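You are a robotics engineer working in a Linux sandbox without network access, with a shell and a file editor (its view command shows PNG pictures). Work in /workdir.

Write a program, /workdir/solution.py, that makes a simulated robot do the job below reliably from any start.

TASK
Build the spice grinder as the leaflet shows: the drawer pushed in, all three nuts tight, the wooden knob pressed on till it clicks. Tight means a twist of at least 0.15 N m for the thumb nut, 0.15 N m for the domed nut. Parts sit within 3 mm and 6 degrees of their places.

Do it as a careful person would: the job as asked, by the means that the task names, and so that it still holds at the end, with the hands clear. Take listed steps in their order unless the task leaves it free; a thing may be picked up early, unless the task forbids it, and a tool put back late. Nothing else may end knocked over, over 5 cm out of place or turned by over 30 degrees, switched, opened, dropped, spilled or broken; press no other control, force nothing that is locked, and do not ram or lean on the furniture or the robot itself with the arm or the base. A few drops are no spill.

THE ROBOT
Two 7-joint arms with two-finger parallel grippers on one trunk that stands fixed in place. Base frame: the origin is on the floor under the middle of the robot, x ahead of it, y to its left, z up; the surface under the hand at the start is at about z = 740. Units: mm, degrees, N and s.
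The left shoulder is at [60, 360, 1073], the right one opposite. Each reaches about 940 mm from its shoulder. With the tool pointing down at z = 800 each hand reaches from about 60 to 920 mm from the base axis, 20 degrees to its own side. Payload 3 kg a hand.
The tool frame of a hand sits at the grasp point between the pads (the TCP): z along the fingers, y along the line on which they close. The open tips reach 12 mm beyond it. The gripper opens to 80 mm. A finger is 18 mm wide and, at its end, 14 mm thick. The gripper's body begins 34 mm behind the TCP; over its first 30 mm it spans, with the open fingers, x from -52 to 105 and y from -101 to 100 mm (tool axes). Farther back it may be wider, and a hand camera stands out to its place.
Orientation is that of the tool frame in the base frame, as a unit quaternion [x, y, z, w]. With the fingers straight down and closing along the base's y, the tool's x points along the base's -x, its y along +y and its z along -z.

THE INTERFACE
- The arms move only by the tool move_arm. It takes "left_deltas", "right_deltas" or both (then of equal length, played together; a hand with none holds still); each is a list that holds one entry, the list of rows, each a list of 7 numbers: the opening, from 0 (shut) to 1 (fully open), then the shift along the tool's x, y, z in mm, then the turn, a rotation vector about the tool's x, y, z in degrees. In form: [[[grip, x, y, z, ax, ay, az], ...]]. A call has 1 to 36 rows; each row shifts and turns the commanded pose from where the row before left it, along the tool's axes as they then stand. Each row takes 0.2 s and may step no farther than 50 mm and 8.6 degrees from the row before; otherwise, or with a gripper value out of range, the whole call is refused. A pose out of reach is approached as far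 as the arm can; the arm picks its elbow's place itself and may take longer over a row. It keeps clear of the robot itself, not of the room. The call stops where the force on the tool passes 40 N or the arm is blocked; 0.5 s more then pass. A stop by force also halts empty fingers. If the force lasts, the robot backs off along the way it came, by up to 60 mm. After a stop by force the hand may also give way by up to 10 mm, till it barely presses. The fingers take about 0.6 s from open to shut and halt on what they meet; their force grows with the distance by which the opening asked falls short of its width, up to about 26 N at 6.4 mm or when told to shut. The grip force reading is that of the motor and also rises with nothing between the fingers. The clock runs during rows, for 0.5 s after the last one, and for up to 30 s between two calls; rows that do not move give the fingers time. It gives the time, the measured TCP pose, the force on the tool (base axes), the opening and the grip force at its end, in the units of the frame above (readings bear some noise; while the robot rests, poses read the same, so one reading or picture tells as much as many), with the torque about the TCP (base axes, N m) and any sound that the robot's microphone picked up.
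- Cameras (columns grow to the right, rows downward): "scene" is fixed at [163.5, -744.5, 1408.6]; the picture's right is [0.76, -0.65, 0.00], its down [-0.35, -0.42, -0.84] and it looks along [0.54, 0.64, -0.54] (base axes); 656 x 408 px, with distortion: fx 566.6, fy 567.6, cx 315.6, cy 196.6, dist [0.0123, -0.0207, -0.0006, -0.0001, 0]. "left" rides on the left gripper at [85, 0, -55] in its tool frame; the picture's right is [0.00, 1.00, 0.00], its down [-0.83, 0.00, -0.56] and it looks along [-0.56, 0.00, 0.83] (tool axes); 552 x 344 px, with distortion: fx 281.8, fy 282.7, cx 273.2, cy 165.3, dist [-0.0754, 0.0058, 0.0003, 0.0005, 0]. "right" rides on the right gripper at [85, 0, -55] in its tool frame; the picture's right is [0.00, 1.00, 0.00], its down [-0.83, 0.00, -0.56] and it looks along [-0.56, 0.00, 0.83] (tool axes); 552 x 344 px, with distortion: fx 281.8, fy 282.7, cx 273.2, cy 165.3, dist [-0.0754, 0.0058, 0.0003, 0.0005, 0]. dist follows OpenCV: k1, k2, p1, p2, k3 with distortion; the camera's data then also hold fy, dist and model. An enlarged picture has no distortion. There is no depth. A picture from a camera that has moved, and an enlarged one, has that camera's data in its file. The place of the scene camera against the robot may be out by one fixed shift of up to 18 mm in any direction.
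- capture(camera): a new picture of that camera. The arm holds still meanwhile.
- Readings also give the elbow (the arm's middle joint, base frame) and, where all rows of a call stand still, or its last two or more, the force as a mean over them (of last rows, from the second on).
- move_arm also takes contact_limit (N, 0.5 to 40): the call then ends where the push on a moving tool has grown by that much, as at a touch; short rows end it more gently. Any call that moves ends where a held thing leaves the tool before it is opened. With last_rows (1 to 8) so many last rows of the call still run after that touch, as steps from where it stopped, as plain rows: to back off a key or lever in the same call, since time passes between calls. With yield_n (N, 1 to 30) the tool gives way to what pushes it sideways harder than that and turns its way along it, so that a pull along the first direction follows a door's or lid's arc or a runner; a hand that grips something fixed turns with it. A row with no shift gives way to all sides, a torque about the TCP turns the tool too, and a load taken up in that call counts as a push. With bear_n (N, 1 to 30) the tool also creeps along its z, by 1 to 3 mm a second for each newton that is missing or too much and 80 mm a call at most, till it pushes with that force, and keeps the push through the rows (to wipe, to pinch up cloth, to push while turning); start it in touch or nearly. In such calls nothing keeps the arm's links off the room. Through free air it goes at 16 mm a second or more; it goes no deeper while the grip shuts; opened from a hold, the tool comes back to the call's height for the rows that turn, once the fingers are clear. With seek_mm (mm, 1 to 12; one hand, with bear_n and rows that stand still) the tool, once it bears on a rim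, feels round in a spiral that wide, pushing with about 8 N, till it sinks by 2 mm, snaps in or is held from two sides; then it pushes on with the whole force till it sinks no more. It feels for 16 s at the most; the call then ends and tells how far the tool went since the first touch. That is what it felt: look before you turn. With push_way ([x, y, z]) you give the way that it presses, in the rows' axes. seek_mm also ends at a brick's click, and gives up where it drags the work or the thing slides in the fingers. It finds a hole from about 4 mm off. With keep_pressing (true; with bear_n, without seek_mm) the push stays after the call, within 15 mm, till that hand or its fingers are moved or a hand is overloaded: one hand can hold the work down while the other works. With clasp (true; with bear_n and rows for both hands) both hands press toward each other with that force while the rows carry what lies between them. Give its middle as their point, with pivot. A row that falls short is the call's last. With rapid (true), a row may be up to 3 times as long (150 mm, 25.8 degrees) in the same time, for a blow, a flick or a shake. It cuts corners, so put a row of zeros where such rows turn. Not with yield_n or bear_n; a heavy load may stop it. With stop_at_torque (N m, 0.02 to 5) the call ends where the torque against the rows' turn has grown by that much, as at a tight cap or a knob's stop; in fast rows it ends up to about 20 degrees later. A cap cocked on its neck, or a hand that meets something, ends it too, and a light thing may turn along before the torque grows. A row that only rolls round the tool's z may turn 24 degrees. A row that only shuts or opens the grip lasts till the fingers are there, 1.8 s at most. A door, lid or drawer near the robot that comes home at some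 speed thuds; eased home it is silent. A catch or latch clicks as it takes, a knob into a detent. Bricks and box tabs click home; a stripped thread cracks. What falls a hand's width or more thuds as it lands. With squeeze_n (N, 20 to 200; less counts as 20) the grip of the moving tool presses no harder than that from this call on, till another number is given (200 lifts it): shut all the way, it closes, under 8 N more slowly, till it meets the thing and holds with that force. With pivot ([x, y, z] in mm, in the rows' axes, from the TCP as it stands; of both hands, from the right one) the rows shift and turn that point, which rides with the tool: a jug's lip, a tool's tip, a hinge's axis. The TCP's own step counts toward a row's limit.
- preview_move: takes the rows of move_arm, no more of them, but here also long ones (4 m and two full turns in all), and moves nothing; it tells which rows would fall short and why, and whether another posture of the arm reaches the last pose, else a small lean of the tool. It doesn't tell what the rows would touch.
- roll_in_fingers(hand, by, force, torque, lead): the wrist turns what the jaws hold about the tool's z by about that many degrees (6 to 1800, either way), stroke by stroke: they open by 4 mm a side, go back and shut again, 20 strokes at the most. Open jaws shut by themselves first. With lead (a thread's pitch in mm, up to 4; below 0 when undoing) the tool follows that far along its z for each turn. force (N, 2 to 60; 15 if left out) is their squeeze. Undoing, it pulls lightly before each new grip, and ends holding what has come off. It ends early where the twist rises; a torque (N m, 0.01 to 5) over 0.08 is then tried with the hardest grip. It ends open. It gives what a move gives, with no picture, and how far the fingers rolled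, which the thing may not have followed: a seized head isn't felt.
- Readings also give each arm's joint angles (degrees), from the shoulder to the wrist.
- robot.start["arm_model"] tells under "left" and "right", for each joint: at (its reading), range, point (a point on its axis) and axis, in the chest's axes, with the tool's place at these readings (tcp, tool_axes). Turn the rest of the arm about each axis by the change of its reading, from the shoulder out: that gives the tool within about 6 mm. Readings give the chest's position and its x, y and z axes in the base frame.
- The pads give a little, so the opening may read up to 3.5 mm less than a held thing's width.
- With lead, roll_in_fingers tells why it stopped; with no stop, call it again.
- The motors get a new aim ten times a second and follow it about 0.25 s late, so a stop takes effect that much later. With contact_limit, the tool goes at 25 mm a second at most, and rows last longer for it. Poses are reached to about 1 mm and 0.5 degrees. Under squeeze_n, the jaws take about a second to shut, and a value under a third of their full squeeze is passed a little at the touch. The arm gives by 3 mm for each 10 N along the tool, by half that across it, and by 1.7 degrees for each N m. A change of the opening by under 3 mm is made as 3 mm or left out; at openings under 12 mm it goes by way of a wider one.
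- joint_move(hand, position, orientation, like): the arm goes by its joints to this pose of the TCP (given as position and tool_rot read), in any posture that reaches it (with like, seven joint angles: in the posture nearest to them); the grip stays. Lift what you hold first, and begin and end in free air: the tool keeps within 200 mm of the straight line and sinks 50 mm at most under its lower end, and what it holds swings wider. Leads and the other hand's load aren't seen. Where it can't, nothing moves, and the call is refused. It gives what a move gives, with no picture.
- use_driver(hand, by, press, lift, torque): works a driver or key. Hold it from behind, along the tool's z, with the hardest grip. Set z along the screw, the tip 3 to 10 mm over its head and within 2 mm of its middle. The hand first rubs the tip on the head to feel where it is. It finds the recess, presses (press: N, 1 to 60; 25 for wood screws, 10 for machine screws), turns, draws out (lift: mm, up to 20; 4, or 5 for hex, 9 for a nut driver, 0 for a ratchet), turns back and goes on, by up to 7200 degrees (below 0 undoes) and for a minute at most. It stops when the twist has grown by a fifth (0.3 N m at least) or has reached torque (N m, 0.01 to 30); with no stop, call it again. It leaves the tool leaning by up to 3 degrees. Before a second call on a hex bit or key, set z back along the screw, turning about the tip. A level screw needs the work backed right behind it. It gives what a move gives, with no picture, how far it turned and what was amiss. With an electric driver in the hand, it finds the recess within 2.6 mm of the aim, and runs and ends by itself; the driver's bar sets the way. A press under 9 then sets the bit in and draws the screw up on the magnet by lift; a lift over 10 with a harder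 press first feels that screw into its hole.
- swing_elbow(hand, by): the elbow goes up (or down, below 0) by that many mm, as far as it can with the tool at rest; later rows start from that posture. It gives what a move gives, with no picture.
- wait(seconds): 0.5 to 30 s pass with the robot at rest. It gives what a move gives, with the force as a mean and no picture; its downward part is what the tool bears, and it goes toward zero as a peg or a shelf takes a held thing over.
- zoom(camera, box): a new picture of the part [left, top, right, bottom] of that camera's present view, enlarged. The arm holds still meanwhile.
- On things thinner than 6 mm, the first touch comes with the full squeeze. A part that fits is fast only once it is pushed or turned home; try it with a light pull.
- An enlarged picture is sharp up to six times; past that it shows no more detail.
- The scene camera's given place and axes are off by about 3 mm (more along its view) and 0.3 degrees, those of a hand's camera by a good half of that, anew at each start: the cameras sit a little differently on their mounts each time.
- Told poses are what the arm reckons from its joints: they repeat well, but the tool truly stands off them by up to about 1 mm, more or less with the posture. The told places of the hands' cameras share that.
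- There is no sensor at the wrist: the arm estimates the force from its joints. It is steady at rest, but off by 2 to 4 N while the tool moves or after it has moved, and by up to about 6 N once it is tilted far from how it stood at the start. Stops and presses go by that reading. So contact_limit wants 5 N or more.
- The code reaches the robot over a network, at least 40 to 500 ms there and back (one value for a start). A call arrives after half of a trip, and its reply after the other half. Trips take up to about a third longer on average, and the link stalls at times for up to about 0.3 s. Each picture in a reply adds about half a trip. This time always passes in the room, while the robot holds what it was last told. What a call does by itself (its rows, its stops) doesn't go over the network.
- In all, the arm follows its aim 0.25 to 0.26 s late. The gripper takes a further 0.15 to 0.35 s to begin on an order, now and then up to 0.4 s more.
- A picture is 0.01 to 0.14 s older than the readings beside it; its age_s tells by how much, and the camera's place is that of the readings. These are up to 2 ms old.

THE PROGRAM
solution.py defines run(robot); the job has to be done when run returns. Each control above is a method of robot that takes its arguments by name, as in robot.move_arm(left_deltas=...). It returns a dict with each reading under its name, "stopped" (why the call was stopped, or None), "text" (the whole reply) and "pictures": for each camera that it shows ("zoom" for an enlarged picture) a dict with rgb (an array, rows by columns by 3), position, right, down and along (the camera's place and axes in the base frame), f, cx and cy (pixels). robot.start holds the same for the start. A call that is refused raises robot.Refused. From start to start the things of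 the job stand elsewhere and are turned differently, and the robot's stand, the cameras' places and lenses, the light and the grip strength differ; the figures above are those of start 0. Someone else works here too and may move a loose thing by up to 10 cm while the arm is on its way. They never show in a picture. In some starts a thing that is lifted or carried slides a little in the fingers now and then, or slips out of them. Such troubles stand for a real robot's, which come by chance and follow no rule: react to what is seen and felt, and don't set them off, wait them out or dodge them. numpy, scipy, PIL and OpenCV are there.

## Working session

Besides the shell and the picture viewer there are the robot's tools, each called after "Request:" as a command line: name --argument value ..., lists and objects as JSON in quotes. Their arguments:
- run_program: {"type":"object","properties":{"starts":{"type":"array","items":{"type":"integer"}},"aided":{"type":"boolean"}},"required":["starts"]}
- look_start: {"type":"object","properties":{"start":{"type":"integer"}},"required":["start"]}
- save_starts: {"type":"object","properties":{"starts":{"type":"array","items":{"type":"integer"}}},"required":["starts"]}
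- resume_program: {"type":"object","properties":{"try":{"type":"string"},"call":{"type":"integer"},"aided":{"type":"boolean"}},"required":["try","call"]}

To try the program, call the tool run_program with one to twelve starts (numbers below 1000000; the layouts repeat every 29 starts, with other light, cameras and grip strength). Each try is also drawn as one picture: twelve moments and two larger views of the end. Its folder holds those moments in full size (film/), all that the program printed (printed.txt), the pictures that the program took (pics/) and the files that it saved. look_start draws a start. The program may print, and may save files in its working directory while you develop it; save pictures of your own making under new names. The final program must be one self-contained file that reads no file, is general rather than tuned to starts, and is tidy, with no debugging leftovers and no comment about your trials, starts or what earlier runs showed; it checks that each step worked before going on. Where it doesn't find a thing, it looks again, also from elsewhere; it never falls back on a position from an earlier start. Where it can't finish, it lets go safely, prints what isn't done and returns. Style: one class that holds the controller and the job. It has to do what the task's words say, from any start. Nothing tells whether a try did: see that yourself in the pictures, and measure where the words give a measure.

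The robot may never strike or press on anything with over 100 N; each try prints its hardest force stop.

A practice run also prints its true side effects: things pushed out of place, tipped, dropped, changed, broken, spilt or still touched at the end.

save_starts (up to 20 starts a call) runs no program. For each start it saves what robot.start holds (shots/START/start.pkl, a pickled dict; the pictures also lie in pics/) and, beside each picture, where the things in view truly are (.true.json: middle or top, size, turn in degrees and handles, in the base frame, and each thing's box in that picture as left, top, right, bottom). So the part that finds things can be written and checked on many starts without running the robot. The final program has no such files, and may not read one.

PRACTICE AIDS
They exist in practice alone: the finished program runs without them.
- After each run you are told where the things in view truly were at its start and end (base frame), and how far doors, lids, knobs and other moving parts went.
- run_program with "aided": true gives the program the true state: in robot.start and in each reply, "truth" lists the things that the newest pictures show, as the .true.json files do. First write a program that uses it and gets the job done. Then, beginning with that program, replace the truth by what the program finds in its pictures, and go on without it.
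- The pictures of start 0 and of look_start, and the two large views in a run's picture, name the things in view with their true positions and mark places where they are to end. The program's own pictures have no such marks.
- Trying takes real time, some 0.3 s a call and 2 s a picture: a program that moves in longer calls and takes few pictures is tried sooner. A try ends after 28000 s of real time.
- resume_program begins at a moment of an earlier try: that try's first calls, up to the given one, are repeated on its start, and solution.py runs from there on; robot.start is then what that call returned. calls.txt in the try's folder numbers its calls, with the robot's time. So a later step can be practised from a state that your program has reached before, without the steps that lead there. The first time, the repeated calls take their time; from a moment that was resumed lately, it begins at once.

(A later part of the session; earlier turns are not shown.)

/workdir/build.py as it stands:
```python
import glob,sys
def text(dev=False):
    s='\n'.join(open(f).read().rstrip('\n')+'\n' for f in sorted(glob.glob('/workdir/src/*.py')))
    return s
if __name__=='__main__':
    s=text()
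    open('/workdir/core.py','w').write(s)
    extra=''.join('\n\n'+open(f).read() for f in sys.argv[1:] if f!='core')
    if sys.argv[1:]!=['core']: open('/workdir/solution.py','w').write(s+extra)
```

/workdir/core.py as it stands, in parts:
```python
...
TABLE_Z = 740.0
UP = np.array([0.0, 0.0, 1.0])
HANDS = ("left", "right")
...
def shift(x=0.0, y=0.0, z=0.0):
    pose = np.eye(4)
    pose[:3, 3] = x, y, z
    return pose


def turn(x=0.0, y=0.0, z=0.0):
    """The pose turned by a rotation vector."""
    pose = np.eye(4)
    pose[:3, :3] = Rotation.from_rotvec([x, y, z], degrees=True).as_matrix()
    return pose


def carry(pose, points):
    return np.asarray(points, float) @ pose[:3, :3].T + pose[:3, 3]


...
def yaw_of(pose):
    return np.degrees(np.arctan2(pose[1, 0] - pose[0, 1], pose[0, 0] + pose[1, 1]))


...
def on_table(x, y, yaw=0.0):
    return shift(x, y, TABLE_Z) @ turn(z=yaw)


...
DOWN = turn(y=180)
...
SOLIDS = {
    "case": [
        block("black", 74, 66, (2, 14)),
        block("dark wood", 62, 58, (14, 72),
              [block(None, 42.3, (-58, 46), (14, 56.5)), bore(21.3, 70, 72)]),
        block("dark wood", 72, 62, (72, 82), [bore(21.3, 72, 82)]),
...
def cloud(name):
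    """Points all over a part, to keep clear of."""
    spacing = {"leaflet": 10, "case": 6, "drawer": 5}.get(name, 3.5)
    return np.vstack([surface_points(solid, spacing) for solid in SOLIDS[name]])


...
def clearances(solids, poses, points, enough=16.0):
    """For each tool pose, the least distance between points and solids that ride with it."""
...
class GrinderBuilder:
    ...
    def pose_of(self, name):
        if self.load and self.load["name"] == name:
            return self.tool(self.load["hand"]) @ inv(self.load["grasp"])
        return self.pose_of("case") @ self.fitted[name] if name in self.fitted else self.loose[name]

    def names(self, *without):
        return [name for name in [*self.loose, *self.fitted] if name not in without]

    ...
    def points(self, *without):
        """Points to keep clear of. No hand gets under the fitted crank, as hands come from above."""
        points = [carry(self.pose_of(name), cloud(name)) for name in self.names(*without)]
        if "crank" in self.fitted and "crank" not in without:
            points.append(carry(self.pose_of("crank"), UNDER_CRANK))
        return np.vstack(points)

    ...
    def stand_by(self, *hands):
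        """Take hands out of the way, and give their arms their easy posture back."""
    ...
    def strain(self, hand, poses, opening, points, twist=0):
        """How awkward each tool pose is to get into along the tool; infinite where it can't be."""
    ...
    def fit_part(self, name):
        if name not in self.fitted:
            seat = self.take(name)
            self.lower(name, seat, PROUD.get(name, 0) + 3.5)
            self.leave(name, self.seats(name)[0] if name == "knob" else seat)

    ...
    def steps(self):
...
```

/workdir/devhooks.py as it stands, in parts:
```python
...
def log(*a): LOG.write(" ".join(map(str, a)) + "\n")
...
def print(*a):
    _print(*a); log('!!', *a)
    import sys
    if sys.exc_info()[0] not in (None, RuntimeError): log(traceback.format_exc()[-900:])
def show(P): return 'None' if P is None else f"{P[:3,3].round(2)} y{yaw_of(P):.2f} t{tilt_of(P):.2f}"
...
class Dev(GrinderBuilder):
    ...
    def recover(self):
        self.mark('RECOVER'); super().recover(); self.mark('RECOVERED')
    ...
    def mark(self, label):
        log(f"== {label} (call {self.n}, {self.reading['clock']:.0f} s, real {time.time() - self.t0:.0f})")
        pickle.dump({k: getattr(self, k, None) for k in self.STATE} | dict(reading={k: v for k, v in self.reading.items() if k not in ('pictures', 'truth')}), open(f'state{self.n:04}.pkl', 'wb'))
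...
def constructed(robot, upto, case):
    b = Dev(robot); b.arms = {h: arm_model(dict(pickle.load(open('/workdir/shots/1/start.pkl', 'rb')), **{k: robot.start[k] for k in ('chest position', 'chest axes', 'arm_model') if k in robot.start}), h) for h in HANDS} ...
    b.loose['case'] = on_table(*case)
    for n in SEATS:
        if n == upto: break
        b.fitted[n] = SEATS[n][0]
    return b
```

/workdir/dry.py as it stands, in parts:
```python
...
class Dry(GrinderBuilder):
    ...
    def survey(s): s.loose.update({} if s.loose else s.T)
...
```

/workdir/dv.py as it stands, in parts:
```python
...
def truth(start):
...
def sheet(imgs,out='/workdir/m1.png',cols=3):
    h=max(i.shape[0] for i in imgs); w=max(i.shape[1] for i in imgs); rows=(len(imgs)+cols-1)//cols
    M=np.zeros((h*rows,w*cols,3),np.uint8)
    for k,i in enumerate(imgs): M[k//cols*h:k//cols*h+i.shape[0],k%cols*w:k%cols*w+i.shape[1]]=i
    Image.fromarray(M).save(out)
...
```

```bash
cd /workdir && grep -h "wring" runs/07*/log.txt runs/06*/log.txt | head -24 | cut -c1-260; echo; grep -h "wring" runs/*/log.txt | awk '{print $2}' | sort | uniq -c; echo; grep -h "roll_in\|'lead'" runs/06*/log.txt runs/070*/log.txt | grep -c "rose to the torque"
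```

```text
  wring True 34.8/0.21 21.6/0.27 21.6/0.28 21.7/0.45 22.1/0.39 22.8/0.32 23.0/0.17 22.5/0.06 21.6/0.04 21.8/0.39 22.8/0.34 23.0/0.22 35.0/0.01 35.0/0.09
  wring True 36.9/0.07 21.4/0.01 21.4/0.07 21.4/0.13 21.4/0.31 21.4/0.1 21.4/0.22 21.4/0.27 21.6/0.16 21.6/0.24 21.6/0.36 21.6/0.27 36.7/-0.04 36.7/-0.04 21.6/0.1 21.6/0.3 21.6/0.36 21.6/0.37 21.6/0.34 21.6/0.3 21.6/0.45 21.6/0.34 21.7/0.44 21.7/0.42 21.7/0.53
  wring True 38.9/0.04 24.8/0.04 25.0/0.24 25.0/0.24 25.1/0.4 24.7/-0.03 24.3/0.19 24.3/0.38 24.8/0.51 25.1/0.33 24.8/0.14 24.3/0.21 39.3/0.05 39.3/0.14
  wring True 34.9/-0.02 21.6/-0.01 21.6/0.33 21.8/0.32 22.9/0.38 23.1/0.19 22.9/0.02 22.1/-0.18 21.6/0.3 22.7/0.29 23.1/0.15 23.1/0.0 35.1/-0.02 35.1/-0.07
  wring True 36.8/-0.09 21.6/-0.09 21.6/0.07 21.6/0.2 21.6/0.08 21.6/0.17 21.6/0.2 21.6/0.26 21.6/0.23 21.6/0.22 21.6/0.28 22.7/0.18 36.5/-0.1 36.5/0.02
  wring True 40.3/-0.05 24.4/-0.01 24.6/0.17 24.6/0.07 24.6/0.17 24.6/0.14 24.8/0.33 25.2/0.25 25.2/0.12 24.8/0.13 24.4/0.24 24.8/0.32 40.7/0.1 40.7/0.07
  wring True 34.9/0.08 21.8/0.12 21.8/0.29 21.8/0.58 22.4/0.27 23.0/0.06 23.0/0.26 22.4/0.03 21.8/0.25 22.1/0.3 23.0/0.24 23.0/0.12 34.9/0.05 34.9/0.12
  wring True 35.8/0.04 21.8/0.01 21.8/0.13 21.8/0.27 21.8/0.26 21.8/0.45 21.8/0.27 21.8/0.19 21.8/0.38 21.8/0.25 21.8/0.25 21.8/0.48 35.8/0.06 35.8/0.06 21.8/0.21 21.8/0.63 21.8/0.38 22.4/0.47 23.0/0.37 23.0/0.26 22.4/-0.05 21.8/0.25 21.8/0.38 22.4/0.37 23.0/0
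  wring True 39.0/0.07 25.3/0.05 25.3/0.26 24.6/0.16 24.3/0.3 24.3/0.27 24.3/0.29 25.0/0.38 25.3/0.24 25.0/0.14 24.3/0.28 24.3/0.27 39.4/0.03 39.4/0.1
  wring True 34.7/-0.14 21.6/-0.18 21.6/0.05 21.6/0.11 21.6/0.07 21.6/0.33 21.6/0.33 21.6/0.4 22.1/0.45 22.7/0.36 23.0/0.25 22.7/-0.13 34.7/-0.02 34.7/-0.17
  wring True 36.7/-0.1 21.6/-0.07 21.6/0.18 21.6/0.16 21.6/0.07 21.6/0.1 21.6/0.22 21.6/0.2 21.6/0.16 21.6/0.15 21.6/0.19 21.6/0.31 36.7/0.02 36.7/-0.06 21.6/-0.08 21.6/0.36 21.6/0.2 21.6/0.23 21.6/0.32 21.6/0.49 21.6/0.29 21.6/0.33 21.6/0.35 21.6/0.47 21.6/0.
  wring True 38.6/0.1 24.1/0.08 24.4/0.46 24.9/0.49 25.2/0.44 24.9/0.11 24.4/0.29 24.4/0.37 24.6/0.59 25.2/0.42 24.9/0.25 24.4/0.36 38.4/0.18 38.4/0.02
  wring True 35.0/-0.04 21.6/-0.04 21.6/0.41 22.0/0.34 22.8/0.22 23.2/0.19 22.8/-0.02 21.8/-0.18 21.6/0.31 22.6/0.17 23.2/0.17 22.8/0.04 34.8/-0.03 34.8/-0.12
  wring True 35.8/-0.04 23.2/-0.14 23.0/-0.02 22.2/-0.17 21.6/0.19 21.6/0.06 21.6/0.08 21.6/0.2 21.6/0.33 21.6/0.26 21.6/0.18 21.6/0.2 35.6/-0.12 35.6/0.01 21.6/0.12 21.6/0.35 21.6/0.39 22.0/0.28 22.8/0.25 23.2/0.18 22.8/-0.06 22.0/-0.12 21.6/0.4 22.0/0.23 22.
  wring True 39.6/0.02 24.6/0.01 24.8/0.16 24.8/0.32 25.2/0.25 25.2/0.17 24.6/0.11 24.4/0.32 24.8/0.46 25.2/0.42 25.2/0.3 24.6/0.07 39.6/0.08 39.6/0.11
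  wring True 35.1/-0.07 21.8/-0.03 21.8/0.26 22.6/0.15 23.2/0.17 23.2/0.04 22.6/0.01 21.8/0.17 22.3/0.41 22.9/0.19 23.2/0.1 22.6/0.02 34.8/0.01 34.8/0.06
  wring True 36.8/0.16 21.8/0.16 21.8/0.16 21.8/0.33 21.8/0.22 21.8/0.35 21.8/0.34 21.8/0.24 21.8/0.19 21.8/0.29 21.8/0.34 22.6/0.25 36.5/0.02 36.5/0.09
  wring True 38.9/0.05 24.9/0.07 24.9/0.41 24.9/0.01 24.4/0.19 23.8/0.33 24.4/0.32 24.9/0.2 24.9/0.28 24.4/0.14 23.8/0.39 24.4/0.11 39.4/0.04 39.4/-0.05
  wring True 34.7/0.01 22.8/-0.03 23.0/0.42 23.0/0.11 22.3/0.09 21.6/0.13 21.6/0.29 21.9/0.45 22.8/0.45 23.0/0.4 22.8/0.23 21.9/0.06 35.0/-0.01 35.0/-0.06
  wring True 35.9/0.24 21.6/0.23 21.6/0.22 21.6/0.32 21.6/0.13 21.6/0.28 21.6/0.22 21.6/0.31 21.6/0.28 21.6/0.49 21.6/0.31 21.6/0.42 35.6/0.07 35.6/0.09 21.6/0.09 21.6/0.38 21.6/0.32 21.9/0.55 22.5/0.34 23.0/0.31 23.0/0.18 22.3/-0.08 21.6/0.42 21.9/0.61 22.8/0
  wring True 38.9/0.07 24.8/0.01 24.8/0.3 25.1/0.37 25.3/0.26 24.6/0.11 24.2/0.39 24.6/0.45 25.3/0.37 25.3/0.21 24.6/0.08 24.2/0.14 39.1/-0.11 39.1/-0.07
  wring True 34.8/0.06 21.7/0.08 21.7/0.23 21.7/0.36 22.6/0.31 23.2/0.18 23.0/0.08 22.2/-0.18 21.7/0.28 22.4/0.27 23.2/0.11 23.0/0.05 35.0/-0.03 35.0/-0.01
  wring True 35.7/-0.02 22.6/-0.08 21.7/-0.02 21.7/0.16 21.7/0.1 21.7/0.16 21.7/-0.03 21.7/0.08 21.7/0.07 21.7/0.04 21.7/0.26 21.7/0.23 35.5/-0.08 35.5/0.07 21.7/0.04 21.7/0.31 21.7/0.34 21.7/0.39 21.7/0.45 21.7/0.25 21.7/0.3 21.7/0.36 22.4/0.1 23.2/0.11 23.0/
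  wring True 39.0/-0.11 24.9/-0.08 24.9/0.21 25.3/0.29 25.1/-0.02 24.3/0.05 24.3/0.2 24.9/0.31 25.3/0.12 25.1/0.03 24.3/0.12 24.3/0.19 39.3/0.04 39.3/0.03

     17 False
    307 True

133
```

```bash
cd /workdir && cat runs/0[4-7]*/printed.txt | grep -v "^The grinder\|^$" | sed 's/^[a-z ]*: //' | sort | uniq -c | sort -rn | head -50; ls /tmp/fail_*_7_*; cat dry.py
```

```text
     25 cannot unpack non-iterable NoneType object
     24 the left hand was stopped on its way
     16 there is no free path for the left hand
     10 not found: drawer
      8 the ring slipped out of the fingers
      8 the drawer slipped out of the fingers
      7 the second thumb nut slipped out of the fingers
      7 the ring cannot be taken
      7 the knob is out of reach
      7 the first thumb nut slipped out of the fingers
      7 the first thumb nut is out of reach
      7 the collar is out of reach
      7 the case was held up on its way
      7 the bushing slipped out of the fingers
      7 the bushing is out of reach
      7 the bridge cannot be taken
      6 the second thumb nut is out of reach
      6 the crank slipped out of the fingers
      6 the crank is not where it was
      6 not found: second thumb nut
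      4 the second thumb nut is not where it was
      4 the ring is not where it was
      4 the drawer is not where it was
      4 the case is not where it was
      3 the ring is out of reach
      3 the knob slipped out of the fingers
      3 the hopper is not where it was
      3 the collar is not where it was
      3 the bridge is out of reach
      2 there is no free path for the right hand
      2 the shaft slipped out of the fingers
      2 the hopper slipped out of the fingers
      2 the fingers missed the first thumb nut
      2 the domed nut slipped out of the fingers
      2 the bushing is not where it was
      2 the bridge slipped out of the fingers
      1 the shaft has shifted in the fingers
      1 the ring has rolled away
      1 the right hand was stopped on its way
      1 the knob is not where it was
      1 the knob is not seated
      1 the knob has been moved
      1 the first thumb nut is not where it was
      1 the first thumb nut is not tight
      1 the fingers missed the domed nut
      1 the drawer is not home
      1 the domed nut is not where it was
      1 the crank is not seen
      1 the crank is not seated
      1 the crank does not sink over the square
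/tmp/fail_0_7_bridge_9.pkl
/tmp/fail_1_7_bushin_15.pkl
/tmp/fail_20_7_bridge_9.pkl
/tmp/fail_21_7_bridge_10.pkl
/tmp/fail_22_7_bridge_9.pkl
/tmp/fail_23_7_bridge_9.pkl
/tmp/fail_25_7_bridge_9.pkl
/tmp/fail_2_7_bridge_9.pkl
/tmp/fail_3_7_ring_3.pkl
# dry run of the planning on true layouts, with a perfect kinematic robot
from dv import *
import traceback
class R:
    class Refused(Exception): pass
class Dry(GrinderBuilder):
    def __init__(s,start,T):
        r=R(); r.start=pickle.load(open(f'/workdir/shots/{start%20}/start.pkl','rb')); super().__init__(r); s.T=T; s.notes=[]; s.want=None; s.calls=0
        s.reading['text']='click'
    clicked=property(lambda s:True,lambda s,v:None)
    def call(s,control,**kw):
        s.calls+=1
        if control=='move_arm':
            for h in HANDS:
                if h+'_deltas' in kw:
                    P=s.tool(h)
                    assert 1<=len(kw[h+'_deltas'][0])<=36
                    for g,*d in kw[h+'_deltas'][0]:
                        assert norm(d[:3])<=50 and (norm(d[3:])<=8.6 or norm(d[3:5])<1e-6 and abs(d[5])<24) and 0<=g<=1,(g,d)
                        P=P@shift(*d[:3])@turn(*d[3:])
                    s.reading[h+'_position']=P[:3,3]; s.reading[h+'_tool_rot']=Rotation.from_matrix(P[:3,:3]).as_quat()
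                    s.reading[h+'_finger_gap']=g*80 or (s.want if s.want and h==s.hand else 15)
            return dict(stopped=None,text='click')
        if control=='joint_move':
            h=kw['hand']; s.reading[h+'_position']=kw['position']; s.reading[h+'_tool_rot']=kw['orientation']
        return {'stopped':None if kw['by']==1800 and 0 else 'twist','fingers rolled':10,'text':''}
    def look(s,*a): return None
    def measure(s,name,*a,**k):
        if name in s.fitted and name=="bridge": return s.loose["case"]@SEATS[name][0]
        if name in s.fitted and name=='drawer' and s.fitted[name][1,3]>-35: return s.loose['case']@SEATS[name][0]
        return s.pose_of(name)
    def check_neighbours(s,*a): pass
    def find_crank(s,*a):
        if 'knob' in s.fitted: s.fitted['knob']=s.seats('knob')[0]
        return True
    def inspect(s,*a): return True
    def drift(s,*a): return np.zeros(3),np.zeros(7)
    def unwind(s,hand,room):
        s.reading[hand+'_joint angles']=solve_arm(s.arms[hand],[s.tool(hand)])[0][0]
        low,high=s.arms[hand]['range'][6]; w=s.reading[hand+'_joint angles'][6]; a=np.clip(w,low+room,high-room)-w
        if abs(a)>10: s.move(hand,s.tool(hand)@turn(z=a*wrist_sense(s.arms[hand])))
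    def survey(s): s.loose.update({} if s.loose else s.T)
    def pick(s,name,hand,way):
        s.want,s.hand=way['width'],hand; h,lean=heading_and_lean(s.loose[name]@way['taken'])
        s.notes.append(f"{name.replace('thumb ','')}:{hand[0]}"+(f"{lean[:2].round().astype(int).tolist()}" if norm(lean)>2 and name!='hopper' else '')); super().pick(name,hand,way)
    def put_down(s,goal): s.notes[-1]+=f">{goal[:2,3].round().astype(int).tolist()}"+(f"@{yaw_of(goal):.0f}" if not is_round(s.load['name']) else f"t{tilt_of(goal):.0f}"*bool(is_tipped(goal))); super().put_down(goal)
    def slide_case(s,goal): s.notes[-1]+=f">{goal[:2,3].round().astype(int).tolist()}@{yaw_of(goal):.0f}"; super().slide_case(goal)
    def push_case(s,hand,push,goal):
        s.notes.append(f"PUSH:{hand[0]}{round(tilt_of(push))}>{goal[:2,3].round().astype(int).tolist()}"); super().push_case(hand,push,goal)
    def move(s,hand,pose,**k):
        if s.load and s.load['name']=='knob' and k.get('contact_limit')==6 and pose[2,3]>900: super().move(hand,raised(pose,8),**k); return False
        return super().move(hand,pose,**k)
    def drag(s,name,hand,touch,way):
        s.notes.append(f"DRAG:{hand[0]}{round(180-tilt_of(touch))}>{way[:2].round().astype(int).tolist()}"); super().drag(name,hand,touch,way)
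    def wring(s,*a): return True
    def tighten_domed_nut(s): s.want=None; super().tighten_domed_nut()
def dry(st,T):
    b=Dry(st,T); t=time.time(); res='OK'
    for label,step in b.steps():
        try: step()
        except RuntimeError as e: res=f'FAIL {label}: {e}'; break
    print(st,res,f'{time.time()-t:.0f}s',b.calls,' '.join(n for n in b.notes if '>' in n or VERB),flush=True); return b
VERB=bool(os.environ.get('VERB'))
if __name__=='__main__':
    for st in map(int,sys.argv[1:]): dry(st,truth(st))
```

```bash
cd /workdir && sed -n 205,330p runs/076_start130/calls.txt | awk '{printf "%s:%s:%s ", $1,$2,substr($4,1,4)}'; echo; ls runs/076_start130/film; cat e1.py; cat dv.py
```

```text
205:345.6:move 206:345.9:capt 207:346.4:capt 208:349.3:move 209:349.6:capt 210:350.1:capt 211:357.6:move 212:360.0:move 213:361.0:move 214:364.2:move 215:366.3:move 216:366.6:zoom 217:369.9:move 218:372.4:move 219:373.5:move 220:373.8:zoom 221:399.8:move 222:402.3:move 223:403.6:move 224:406.0:move 225:408.5:move 226:410.9:move 227:412.4:move 228:412.6:capt 229:413.1:capt 230:415.3:move 231:415.6:capt 232:416.1:capt 233:419.2:move 234:419.5:capt 235:420.0:capt 236:422.3:move 237:422.6:capt 238:423.0:capt 239:451.8:move 240:453.0:move 241:455.4:move 242:457.9:move 243:458.9:move 244:460.2:swin 245:462.7:move 246:465.9:move 247:468.3:move 248:469.7:move 249:470.0:capt 250:470.5:capt 251:473.4:move 252:473.7:capt 253:474.1:capt 254:476.9:move 255:477.1:capt 256:477.6:capt 257:479.9:move 258:480.2:capt 259:480.7:capt 260:508.6:move 261:509.8:move 262:512.2:move 263:514.8:move 264:515.8:move 265:518.2:move 266:520.8:move 267:523.2:move 268:525.4:move 269:525.8:capt 270:526.3:capt 271:528.6:move 272:528.9:capt 273:529.3:capt 274:531.8:move 275:532.1:capt 276:532.6:capt 277:534.7:move 278:535.0:capt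 279:535.5:capt 280:564.5:move 281:566.9:move 282:567.9:move 283:570.3:move 284:572.9:move 285:574.6:move 286:577.4:move 287:581.0:move 288:582.8:move 289:584.6:move 290:587.1:move 291:589.5:move 292:589.8:zoom 293:592.3:move 294:594.7:move 295:596.5:move 296:598.1:swin 297:598.4:zoom 298:602.6:move 299:605.2:move 300:607.6:move 301:609.9:move 302:610.2:capt 303:612.3:move 304:612.6:zoom 305:614.0:move 306:616.4:move 307:618.4:move 308:620.0:move 309:622.5:move 310:623.8:move 311:624.1:zoom 312:625.4:move 313:626.4:move 314:627.5:move 315:628.5:move 316:630.3:move 317:631.7:move 318:633.3:move 319:635.8:move 320:638.2:move 321:640.7:move 322:643.6:move 323:643.9:capt 324:645.7:move 325:646.0:zoom 326:647.3:move 327:648.3:move 328:650.7:move 329:652.6:move 330:654.2:move 
00_0s.png
01_63s.png
02_109s.png
03_177s.png
04_245s.png
05_339s.png
06_509s.png
07_698s.png
08_1024s.png
09_1260s.png
10_1534s.png
11_1772s.png
def run(robot):
    b=constructed(robot,'crank',(663,-21,-152)); b.mark('A'); b.wanted='crank'
    b.recover(); log(show(b.loose['crank']), b.truth.get('crank')); b.devrun('crank','crank')
import json,glob,os,sys,time,pickle
sys.path.insert(0,'/workdir')
import build
_t=build.text()
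if open('/workdir/core.py').read()!=_t: open('/workdir/core.py','w').write(_t)
from core import *
from PIL import Image
np.set_printoptions(precision=2,suppress=True,linewidth=160)
def loadview(path,gap=80):
    d=json.load(open(path[:-4]+'.json'))
    cam=np.eye(4); M=np.array([d['right'],d['down'],d['along']]).T; u,_,vt=np.linalg.svd(M); cam[:3,:3]=u@vt; cam[:3,3]=d['position']
    v=dict(rgb=np.array(Image.open(path).convert('RGB')),camera=cam,fx=d['f'],fy=d.get('fy',d['f']),cx=d['cx'],cy=d['cy'],dist=d.get('dist',[0]*5),path=path)
    v['tool']=cam@inv(MOUNT); v['hands']=placed(finger_solids(gap),v['tool'])
    return v
MOUNT=np.eye(4); MOUNT[:3,:3]=np.array([[0,1,0],[-0.827,0,-0.5623],[-0.5623,0,0.827]]).T; MOUNT[:3,3]=85,0,-55
NAMES={'spice grinder case':'case','grinder drawer':'drawer','grinding ring':'ring','cone shaft':'shaft','copper hopper':'hopper','iron bridge':'bridge','white bushing':'bushing','notched collar':'collar','red crank':'crank','domed nut':'domed nut','wooden knob':'knob','grinder parts rest':'rest','leaflet':'leaflet'}
def truepose(t):
    tl=t['tilt']; c=t['centre']
    if t['name']=='red crank' and tl: R=turn(z=t['yaw'])@turn(y=tl)
    elif t['name']=='wooden knob' and tl>45: R=turn(z=t['yaw']-180)@turn(y=tl)
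    else: R=turn(z=t['yaw'])
    P=shift(*c)@R@shift(z=-t['size'][2]/2)
    if tl==0 and t['foot_top_z'][0] in (740,750): P[2,3]=t['foot_top_z'][0]
    return P@shift(-44) if t['name']=='red crank' else P
def truth(start):
    if start>=20:
        d=[d for d in sorted(glob.glob('/workdir/runs/0[7-9]*_start*')) if int(d.split('start')[1])%29==start and os.path.exists(d+'/log.txt') and open(d+'/log.txt').read().startswith('== find')][0]
        n=int(__import__('re').search(r'== (?:case|toss) \(call (\d+)',open(d+'/log.txt').read())[1])
        return dict(pickle.load(open(f'{d}/state{n:04}.pkl','rb'))['loose'])
    f=glob.glob(f'/workdir/runs/01[23]_start{start}/truth.json')[0]; T=json.load(open(f)); out={}
    for n,l in T.items():
        if n=='thumb nut':
            for k,t in zip(('first','second'),l): out[k+' thumb nut']=truepose(t)
        else: out[NAMES[n]]=truepose(l[0])
    return out
def survey(start):
    d=glob.glob(f'/workdir/runs/01[23]_start{start}')[0]
    return [loadview(f) for f in sorted(glob.glob(d+'/pics/*.png')) if '/000_' not in f]
def draw(view,solids,others=(),scale=2,img=None,col=(255,0,255)):
    if img is None: img=cv2.resize(view['rgb'],None,fx=scale,fy=scale,interpolation=cv2.INTER_CUBIC)
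    p,t,w=visible_edges(solids,view,list(others))
    for (u,v),k in zip(project(view,p)[0],w):
        cv2.circle(img,(int(round(((u+.5)*scale-.5)*4)),int(round(((v+.5)*scale-.5)*4))),4,col if k==1 else (0,255,255),-1,shift=2)
    return img
def sheet(imgs,out='/workdir/m1.png',cols=3):
    h=max(i.shape[0] for i in imgs); w=max(i.shape[1] for i in imgs); rows=(len(imgs)+cols-1)//cols
    M=np.zeros((h*rows,w*cols,3),np.uint8)
    for k,i in enumerate(imgs): M[k//cols*h:k//cols*h+i.shape[0],k%cols*w:k%cols*w+i.shape[1]]=i
    Image.fromarray(M).save(out)
def centred(name,pose,place):
    points=carry(pose,cloud(name))[:,:2]
    return shift(*place[:2]-(points.min(axis=0)+points.max(axis=0))/2)@pose
def show(P): return f"{P[:3,3].round(2)} yaw {yaw_of(P):.2f} tilt {tilt_of(P):.2f}"
def calibrated(start):
    V=survey(start)
    for h in (0,1):
        P,q=fit_pose(OPEN_PADS,np.eye(4),[dict(v,camera=MOUNT,hands=[]) for v in V[h::2]],[],(3,3,3,.01,.01,.01),9)
        for v in V[h::2]: v['camera']=v['tool']@inv(P)@MOUNT; v['hand']=HANDS[h]
    return V
def ready(start):
    V=calibrated(start)
    for h in (0,1):
        t=table_colour(V[h::2])
        for v in V[h::2]: v['table']=t
    return V
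def offline(run,n,start=1):
    st=pickle.load(open(f'/workdir/shots/{start}/start.pkl','rb'))
    class R: pass
    r=R(); r.start=st
    b=GrinderBuilder(r); b.__dict__.update(pickle.load(open(sorted(glob.glob(f'/workdir/runs/{run}*/state{n:04}.pkl'),key=len)[0],'rb'))); return b
```

```bash
cd /workdir && cat > e1.py <<'EOF'
def run(robot):
    b=constructed(robot,'bridge',(680,22,-137)); b.mark('A'); b.wanted='bridge'
    b.recover(); log(show(b.loose['bridge']), b.truth.get('bridge')); b.mark('B')
EOF
python build.py devhooks.py e1.py; sed -n 190,206p runs/076_start130/calls.txt
```

```text
190 319.1 s move_arm
191 320.5 s move_arm
192 322.1 s move_arm
193 324.5 s move_arm
194 326.9 s move_arm
195 329.3 s move_arm
196 332.5 s move_arm
197 334.9 s move_arm
198 337.3 s move_arm
199 338.8 s move_arm
200 339.1 s capture
201 339.5 s capture
202 341.7 s move_arm
203 342.0 s capture
204 342.4 s capture
205 345.6 s move_arm
206 345.9 s capture
```

Request:
resume_program --try "076_start130" --call 220 --aided true

```text
start 130: the program ran to its end; ended at 580 s after 82 calls; force stops 0; side effects: none; picture: runs/077_start130/film.png
truly, at the start (base frame, mm): spice grinder case middle [752.0, 54.0, 813.0], turned 100.0 degrees; grinder drawer middle [468.0, 102.0, 762.0], turned 90.0 degrees; grinding ring middle [817.0, 211.0, 751.0], turned 161.0 degrees; cone shaft middle [713.0, 339.0, 791.0], turned -103.0 degrees; copper hopper middle [529.0, 266.0, 761.0], turned 36.0 degrees; iron bridge middle [804.0, -164.0, 754.0], turned -107.0 degrees; white bushing middle [810.0, 280.0, 747.0], turned 114.0 degrees; notched collar middle [544.0, -318.0, 744.0], turned 141.0 degrees; red crank middle [606.0, -140.0, 752.0], turned 5.0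 degrees; thumb nut middle [606.0, 153.0, 747.0], turned -24.0 degrees; thumb nut middle [584.0, 26.0, 747.0], turned -113.0 degrees; domed nut middle [563.0, -58.0, 749.0], turned -141.0 degrees; wooden knob middle [594.0, -217.0, 754.0], turned 74.0 degrees; grinder parts rest middle [778.0, -155.0, 745.0], turned -107.0 degrees
truly, at the end (base frame, mm): spice grinder case middle [680.0, 23.0, 813.0], turned -137.0 degrees; grinder drawer middle [666.0, 39.0, 776.0], turned -137.0 degrees; grinding ring middle [680.0, 23.0, 821.0], turned 160.0 degrees; cone shaft middle [681.0, 23.0, 861.0], turned -102.0 degrees; copper hopper middle [680.0, 22.0, 843.0], turned 33.0 degrees; iron bridge middle [841.0, -188.0, 744.0], turned -119.0 degrees; white bushing middle [810.0, 280.0, 747.0], turned 114.0 degrees; notched collar middle [544.0, -318.0, 744.0], turned 141.0 degrees; red crank middle [606.0, -140.0, 752.0], turned 5.0 degrees; thumb nut middle [606.0, 153.0, 747.0], turned -24.0 degrees; thumb nut middle [479.0, -100.0, 747.0], turned -112.0 degrees; domed nut middle [563.0, -58.0, 749.0], turned -141.0 degrees; wooden knob middle [594.0, -217.0, 754.0], turned 74.0 degrees; grinder parts rest middle [776.0, -154.0, 745.0], turned -108.0 degrees
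```

```bash
cd /workdir && cp clean_v8.py solution.py; grep -n "==\|survey" runs/077_start130/log.txt | cut -c1-400; cat > t70.py <<'EOF'
from dry import *
import matplotlib
EOF
python t70.py 2>&1 | tail -1; sed -n 285,300p src/60_robot.py
```

```text
1:== A (call 0, 374 s, real 116)
2:== RECOVER (call 0, 374 s, real 116)
14: survey {'case': (680.0, 23.0, -137), 'leafle': (985.0, -166.0, -88), 'bridge': (841.0, -187.0, 62), 'rest': (775.0, -154.0, 72), 'crank': (563.0, -143.0, 5), 'knob': (598.0, -198.0, -106), 'collar': (545.0, -317.0, 1), 'bushin': (810.0, 281.0, 0), 'first ': (605.0, 152.0, 0), 'second': (479.0, -99.0, 0), 'domed ': (562.0, -56.0, 0)}
15:== RECOVERED (call 82, 580 s, real 243)
17:== B (call 82, 580 s, real 243)
ModuleNotFoundError: No module named 'matplotlib'
                    + [abs(heading_of(p)) / 90 for p in poses])
            for failed in [pose for owner, pose in self.mishaps if owner == hand]:
                apart = norm((poses - failed)[:, :3] @ ((50, 0), (0, 0), (0, -50), (1, 1)), axis=(1, 2))
                cost += np.maximum(0, 15 - apart / 3)
            costs[good] = np.where((bulk > 3.5) & (tips > 1.0), cost, np.inf)
        return costs

    def takers(self, name, ways):
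        """The (cost, hand, hold) in which a part can be taken, roughly from the easiest on."""
        pose, points = self.pose_of(name), self.points(name)
        step = 2 if is_tipped(pose) else 4
        for level in sorted({way["cost"] // step for way in ways}):
            options = []
            for hand, side in zip(HANDS, (pose[1, 3], -pose[1, 3])):
                for opening in {way["opening"] for way in ways} if side > -190 else ():
                    alike = [w for w in ways if (w["opening"], w["cost"] // step) == (opening, level)]
```

```bash
cd /workdir && cat > dry5.py <<'EOF'
# bridge slipped near its rest. usage: dry5.py make | dry5.py run k n
from dry import *
import copy
def make():
    out=[]
    for st in range(29):
        b=Dry(st,truth(st)); rng=np.random.default_rng(st)
        for label,step in b.steps():
            if label=='bridge': break
            step()
        P=b.loose['bridge']; rest=b.loose['rest']; pts=b.points('bridge'); n=0
        for _ in range(3000):
            Q=on_table(*(P[:2,3]+rng.normal(0,32,2)),yaw_of(P)+rng.normal(0,15))
            if clearances(SOLIDS['bridge'],[Q],pts)[0]>0.5 and clearances(SOLIDS['rest'],[rest],carry(Q,cloud('bridge')))[0]>0.5:
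                out.append((st,Q,dict(b.loose),dict(b.fitted))); n+=1
                if n==3: break
        print(st,n,flush=True)
    pickle.dump(out,open('bridge_cases.pkl','wb'))
def load(k):
    st,Q,loose,fitted=pickle.load(open('bridge_cases.pkl','rb'))[k]
    b=Dry(st,dict(loose)); b.survey(); b.fitted=dict(fitted); b.loose['bridge']=Q; b.stand_by(*HANDS); return st,b
def top(b,scale=1.0):
    img=np.full((int(700*scale),int(1000*scale),3),255,np.uint8)
    for n in b.names():
        for x,y,z in carry(b.pose_of(n),cloud(n)):
            if z<TABLE_Z+100: cv2.circle(img,(int((500-y)*scale),int((1050-x)*scale)),1,(0,0,0) if n=='bridge' else (200,150,50) if n=='rest' else (100,100,255),-1)
    return img
if __name__=='__main__':
    if sys.argv[1]=='make': make()
    else:
        ks=range(int(sys.argv[2]),len(pickle.load(open('bridge_cases.pkl','rb'))),int(sys.argv[3])) if sys.argv[1]=='run' else map(int,sys.argv[2:])
        for k in ks:
            st,b=load(k); Q=b.loose['bridge']; t=time.time()
            try: b.fit_part('bridge'); res='ok'
            except RuntimeError as e: res='FAIL '+str(e)
            print(k,st,Q[:2,3].round(),round(yaw_of(Q)),'rel',carry(inv(b.loose['rest']),Q[:3,3])[:2].round(),res,f'{time.time()-t:.0f}s',*b.notes,flush=True)
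EOF
export OMP_NUM_THREADS=1; python -c "import dv"; time timeout 570 python dry5.py make | tr '\n' ';'
```

```text
0 3;1 3;2 3;3 3;4 3;5 3;6 3;7 3;8 3;9 3;10 3;11 3;12 3;13 3;14 3;15 3;16 3;17 3;18 3;19 3;20 3;21 3;22 3;23 3;24 3;25 3;26 3;27 3;28 3;
real	6m19.993s
user	6m19.207s
sys	0m0.580s
```

```bash
cd /workdir && export OMP_NUM_THREADS=1; (timeout 570 python dry5.py run 0 2 > a.txt 2>&1 &) ; timeout 570 python dry5.py run 1 2 > b.txt 2>&1; sleep 5; cat a.txt b.txt | sort -n | cut -c1-200
```

```text
0 0 [ 811. -254.] -93 rel [45. 76.] FAIL the bridge is out of reach 53s
1 0 [ 846. -180.] -96 rel [-25. 119.] FAIL the bridge is out of reach 62s
2 0 [ 637. -205.] -84 rel [-22. -91.] ok 0s bridge:r
3 1 [ 471. -414.] -175 rel [ 296. -173.] ok 0s bridge:r
4 1 [ 418. -411.] -173 rel [ 305. -225.] ok 0s bridge:r
5 1 [ 443. -421.] -175 rel [ 310. -199.] ok 0s bridge:r
6 2 [ 804. -177.] -96 rel [15. 77.] FAIL the bridge is out of reach 12s
7 2 [ 818. -190.] -83 rel [25. 92.] FAIL the bridge is out of reach 13s
8 2 [ 812. -132.] -97 rel [-32.  78.] FAIL the bridge is out of reach 12s
9 3 [ 811. -391.] -88 rel [77. 99.] ok 23s DRAG:r20>[-25, -43] bridge:r
10 3 [ 795. -292.] -102 rel [-21.  76.] ok 0s bridge:r
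11 3 [ 797. -347.] -89 rel [35. 82.] ok 0s bridge:r
12 4 [ 805. -345.] -93 rel [ 33. 116.] ok 21s DRAG:r20>[-75, -130] bridge:r
13 4 [ 780. -343.] -110 rel [38. 92.] ok 21s DRAG:r20>[-25, -43] bridge:r[0, 20]>[440, -380]@0 bridge:r
14 4 [ 777. -295.] -107 rel [-5. 73.] FAIL the bridge is out of reach 59s
15 5 [818. -98.] -76 rel [-25. 112.] FAIL the bridge is out of reach 102s
16 5 [ 785. -138.] -83 rel [ 9. 73.] FAIL the bridge is out of reach 104s
17 5 [ 786. -127.] -81 rel [-1. 75.] FAIL the bridge is out of reach 103s
18 6 [ 831. -220.] -91 rel [-7. 83.] FAIL the bridge is out of reach 21s
19 6 [ 821. -255.] -91 rel [30. 81.] ok 22s DRAG:r20>[0, -200] bridge:r[0, -10]>[740, -440]@180 bridge:r
20 6 [ 814. -231.] -100 rel [ 8. 70.] ok 21s DRAG:r20>[0, -200] bridge:r[0, -20]>[740, -440]@-135 bridge:r
21 7 [ 867. -130.] -102 rel [-5. 74.] ok 18s DRAG:r40>[0, -50] bridge:r[0, 30]>[460, -120]@0 bridge:r
22 7 [ 866. -175.] -101 rel [39. 79.] ok 1s bridge:r[0, 30]>[460, -120]@0 bridge:r
23 7 [881. -80.] -115 rel [-56.  81.] FAIL the bridge is out of reach 15s
24 8 [ 840. -235.] -97 rel [-20.  93.] FAIL the bridge is out of reach 92s
25 8 [ 830. -219.] -106 rel [-32.  79.] FAIL the bridge is out of reach 79s
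26 8 [ 671. -240.] -103 rel [ 34. -67.] ok 0s bridge:r
27 9 [ 664. -349.] -53 rel [ 80. -68.] ok 1s bridge:r>[460, -160]@0 bridge:r
28 9 [ 831. -232.] -70 rel [-15. 113.] ok 2s domed nut:r[0, -10]>[580, -200] bridge:r[0, 20]>[440, -120]@180 bridge:r
29 9 [ 808. -202.] -98 rel [-48.  94.] ok 0s bridge:r
30 10 [ 802. -285.] -75 rel [-15.  94.] ok 1s bridge:r[0, 30]>[560, -440]@180 bridge:r
31 10 [ 788. -323.] -116 rel [23. 80.] ok 1s bridge:r[0, -10]>[560, -440]@180 bridge:r
32 10 [ 796. -329.] -88 rel [29. 88.] ok 57s DRAG:r20>[0, -100] bridge:r[0, 40]>[560, -440]@0 bridge:r
33 11 [ 888. -245.] -91 rel [55. 66.] FAIL the bridge is out of reach 19s
34 11 [ 962. -235.] -81 rel [ 50. 141.] FAIL the bridge is out of reach 22s
35 11 [ 881. -140.] -82 rel [-51.  66.] FAIL the bridge is out of reach 21s
36 12 [ 839. -156.] -87 rel [-59. 115.] FAIL the bridge is out of reach 88s
37 12 [ 782. -284.] -108 rel [73. 70.] ok 0s bridge:r
38 12 [ 778. -303.] -102 rel [93. 67.] ok 0s bridge:r
39 13 [ 721. -271.] -78 rel [19. 83.] ok 0s bridge:r
40 13 [ 715. -284.] -75 rel [28. 73.] ok 0s bridge:r
41 13 [ 721. -282.] -81 rel [29. 79.] ok 0s bridge:r
43 14 [ 843. -191.] -118 rel [15. 72.] FAIL the bridge is out of reach 17s
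45 15 [ 888. -124.] -88 rel [21. 74.] FAIL the bridge is out of reach 16s
47 15 [ 885. -133.] -90 rel [31. 70.] FAIL the bridge is out of reach 23s
```

```bash
cd /workdir && export OMP_NUM_THREADS=1; pkill -f dry5; cat > t70.py <<'EOF'
from dry5 import *
ims=[]
for k in map(int,sys.argv[1:]):
    st,b=load(k); name='bridge'
    pose, points = b.loose[name], b.points(name)
    own, others = carry(pose, cloud(name)), cKDTree(points[points[:, 2] < TABLE_Z + 50, :2])
    stances = [turn(z=heading) @ DOWN @ turn(y=lean) @ shift(9 * np.sign(lean), 0, -12) for heading in range(0, 360, 30) for lean in (-20, 20, 40, 55)]
    aim = own.mean(axis=0) + 30 * UP
    touches = shift(*own[np.argmin(norm(own - aim, axis=1))]) @ stances
    costs = np.array([b.strain(hand, touches, 0, points) for hand in HANDS])
    free={}
    for angle in range(0,360,10):
        way=carry(turn(z=angle),(200,0,0)); steps=np.linspace(0,way,21)
        g=others.query((own + steps[1:, None])[..., :2])[0].min(axis=1)
        n=np.argmax(np.append(g<4,True))
        if n>3: free[angle]=int(n*10)
    print(k,'gap',others.query(own[:,:2])[0].min().round(1),'stances',(costs<np.inf).sum(),free)
    ims.append(top(b,1.0)[50:450,400:950])
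sheet(ims)
EOF
python t70.py 0 1 6 7 8 14 15 16 18 23 24 33
```

```text
0 gap 11.1 stances 22 {0: 40, 10: 40, 20: 50, 30: 50, 40: 60, 50: 80, 60: 40, 260: 50, 270: 200, 280: 140, 290: 90, 300: 70, 310: 60, 320: 50, 330: 50, 340: 40, 350: 40}
1 gap 12.8 stances 7 {50: 40, 60: 60, 70: 110, 80: 200, 90: 80, 250: 140, 260: 200, 270: 170, 280: 80, 290: 50, 300: 40}
6 gap 9.0 stances 8 {60: 50, 70: 80, 80: 200, 90: 40, 260: 200, 270: 200, 280: 140, 290: 70, 300: 50}
7 gap 9.8 stances 7 {80: 50, 90: 200, 100: 80, 250: 50, 260: 200, 270: 200, 280: 60}
8 gap 12.5 stances 7 {60: 40, 70: 70, 80: 200, 90: 60, 260: 200, 270: 200, 280: 90, 290: 40}
14 gap 5.5 stances 8 {60: 40, 70: 70, 250: 200, 260: 200, 270: 200, 280: 70, 290: 40}
15 gap 0.1 stances 0 {}
16 gap 2.5 stances 4 {}
18 gap 6.5 stances 4 {260: 200, 270: 200}
23 gap 6.4 stances 1 {}
24 gap 5.6 stances 4 {90: 200, 100: 60, 110: 40, 240: 80, 250: 200, 260: 200, 270: 90}
33 gap 2.2 stances 3 {}
```

View /workdir/m1.png

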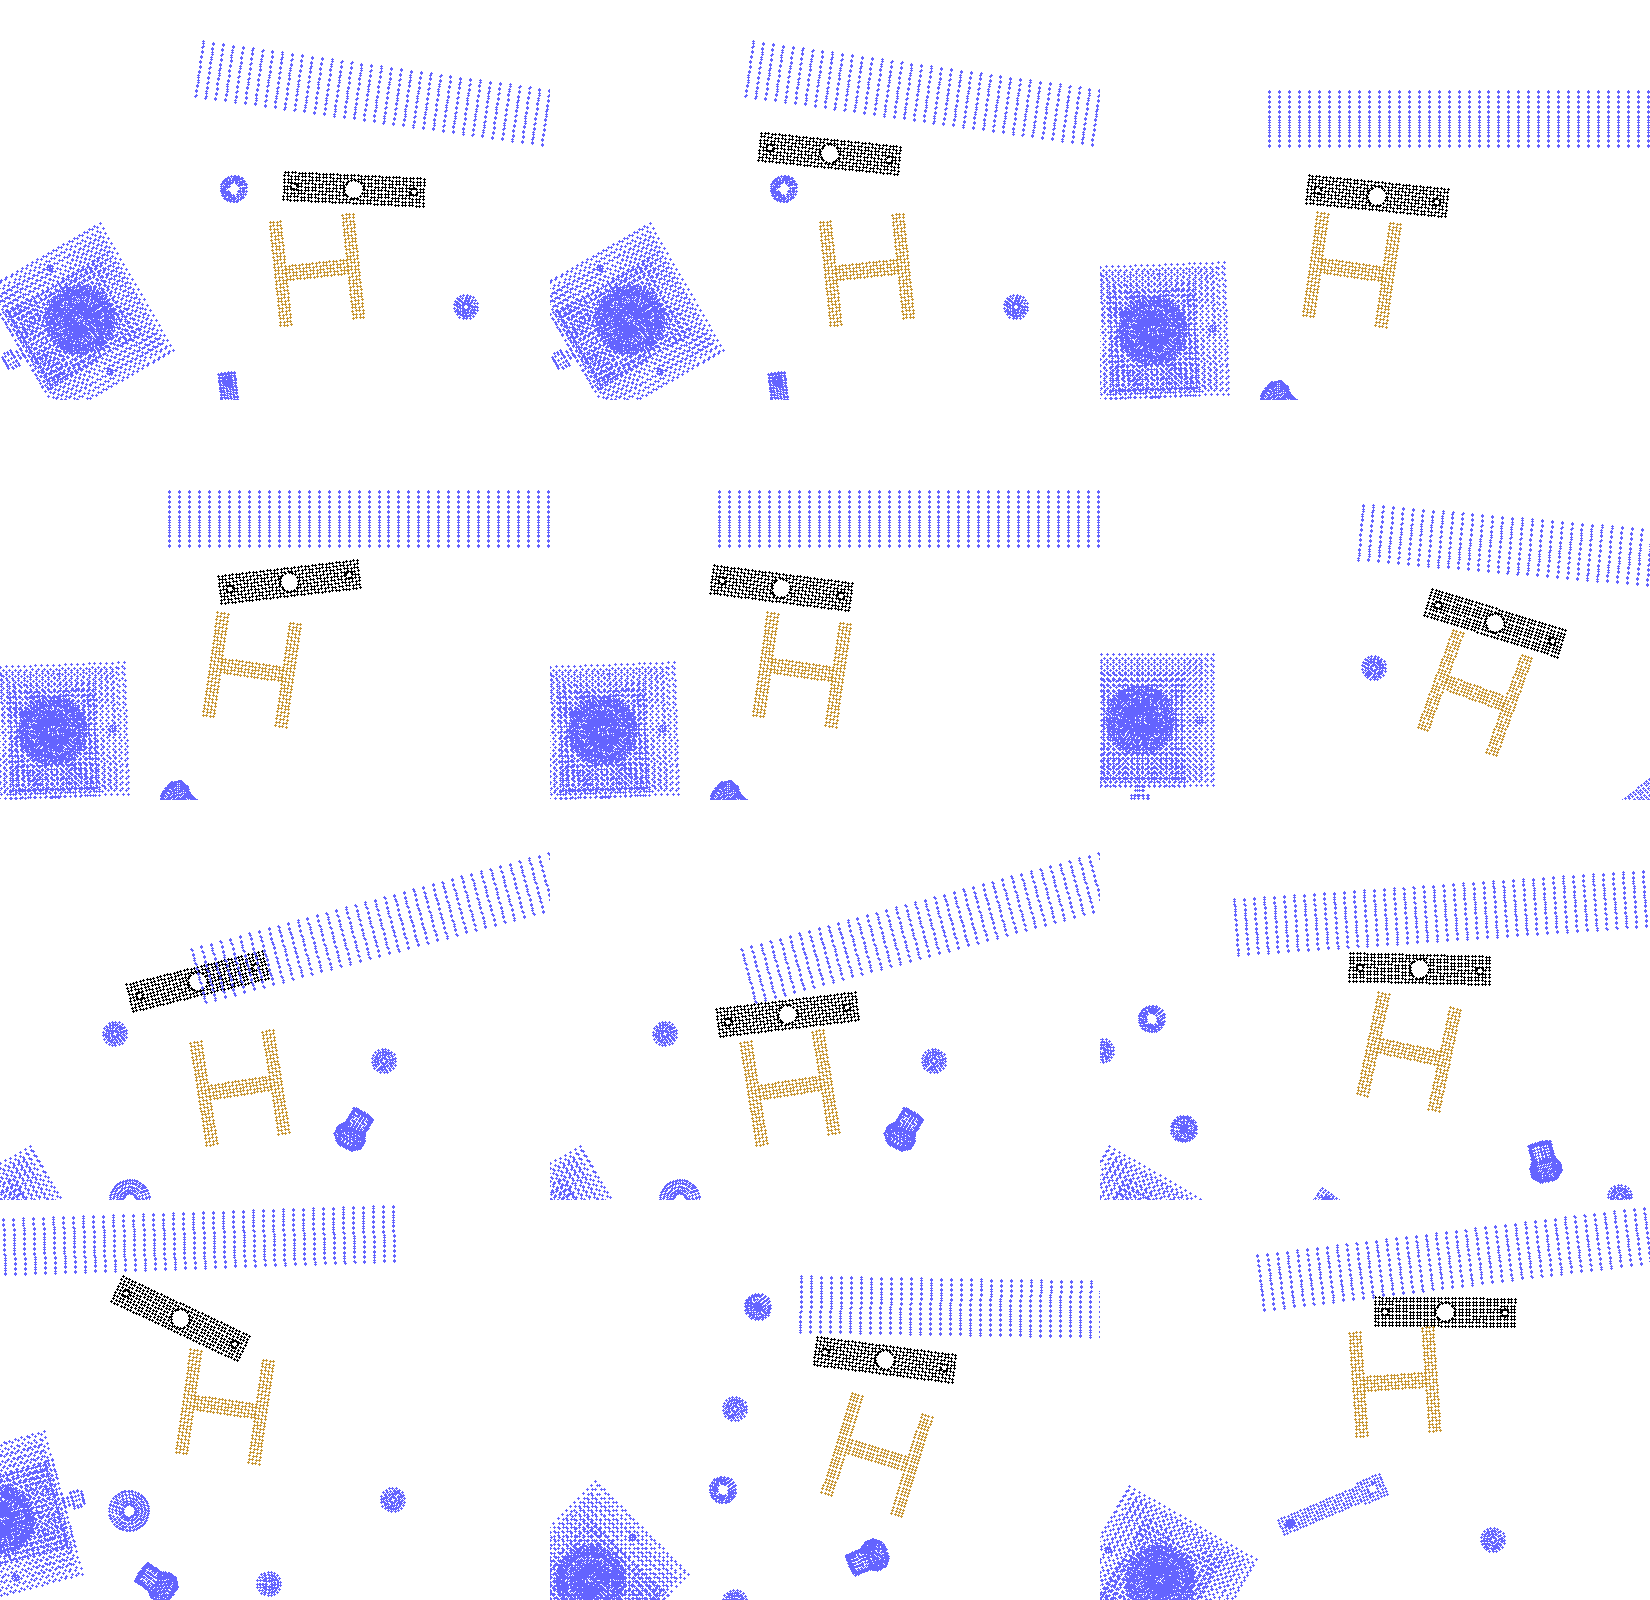

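```bash
cd /workdir && grep -n "def clearances" -A22 src/*.py | cut -d- -f3- | cut -c1-130; cat ed.py
```

```text
src/50_arm.py:150:def clearances(solids, poses, points, enough=16.0):
    """For each tool pose, the least distance between points and solids that ride with it."""
    corners, frames = corners_of(solids), [inv(solid["frame"]) for solid in solids]
    boxes = [carry(pose, corners) for pose in poses]
    points, least = within(points, np.vstack(boxes), enough), np.full(len(poses), enough)
    for k, (pose, box) in enumerate(zip(poses, boxes)):
        near = within(carry(inv(pose), within(points, box, enough)), corners, enough)
        for solid, frame in zip(solids, frames) if len(near) else ():
            least[k] = min(least[k], distance_to(solid, carry(frame, near)).min())
    return least


def lowest(solids, poses):
    """For each pose, the height over the table of the lowest corner of solids."""
    rows = np.array(poses)[:, 2]
    return (rows[:, :3] @ corners_of(solids).T).min(axis=1) + rows[:, 3] - TABLE_Z
class F:
    def __init__(s,name): import glob; s.p=glob.glob(f'/workdir/src/{name}*')[0] if name[0].isdigit() else name; s.s=open(s.p).read()
    def rep(s,a,b):
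        assert s.s.count(a)>=1,('missing',a); s.s=s.s.replace(a,b); s.save(); return s
    def cut(s,a,b,new):
        i=s.s.index(a); j=s.s.index(b,i+1) if b else len(s.s); s.s=s.s[:i]+new+s.s[j:]; s.save(); return s
    def save(s): open(s.p,'w').write(s.s)
```

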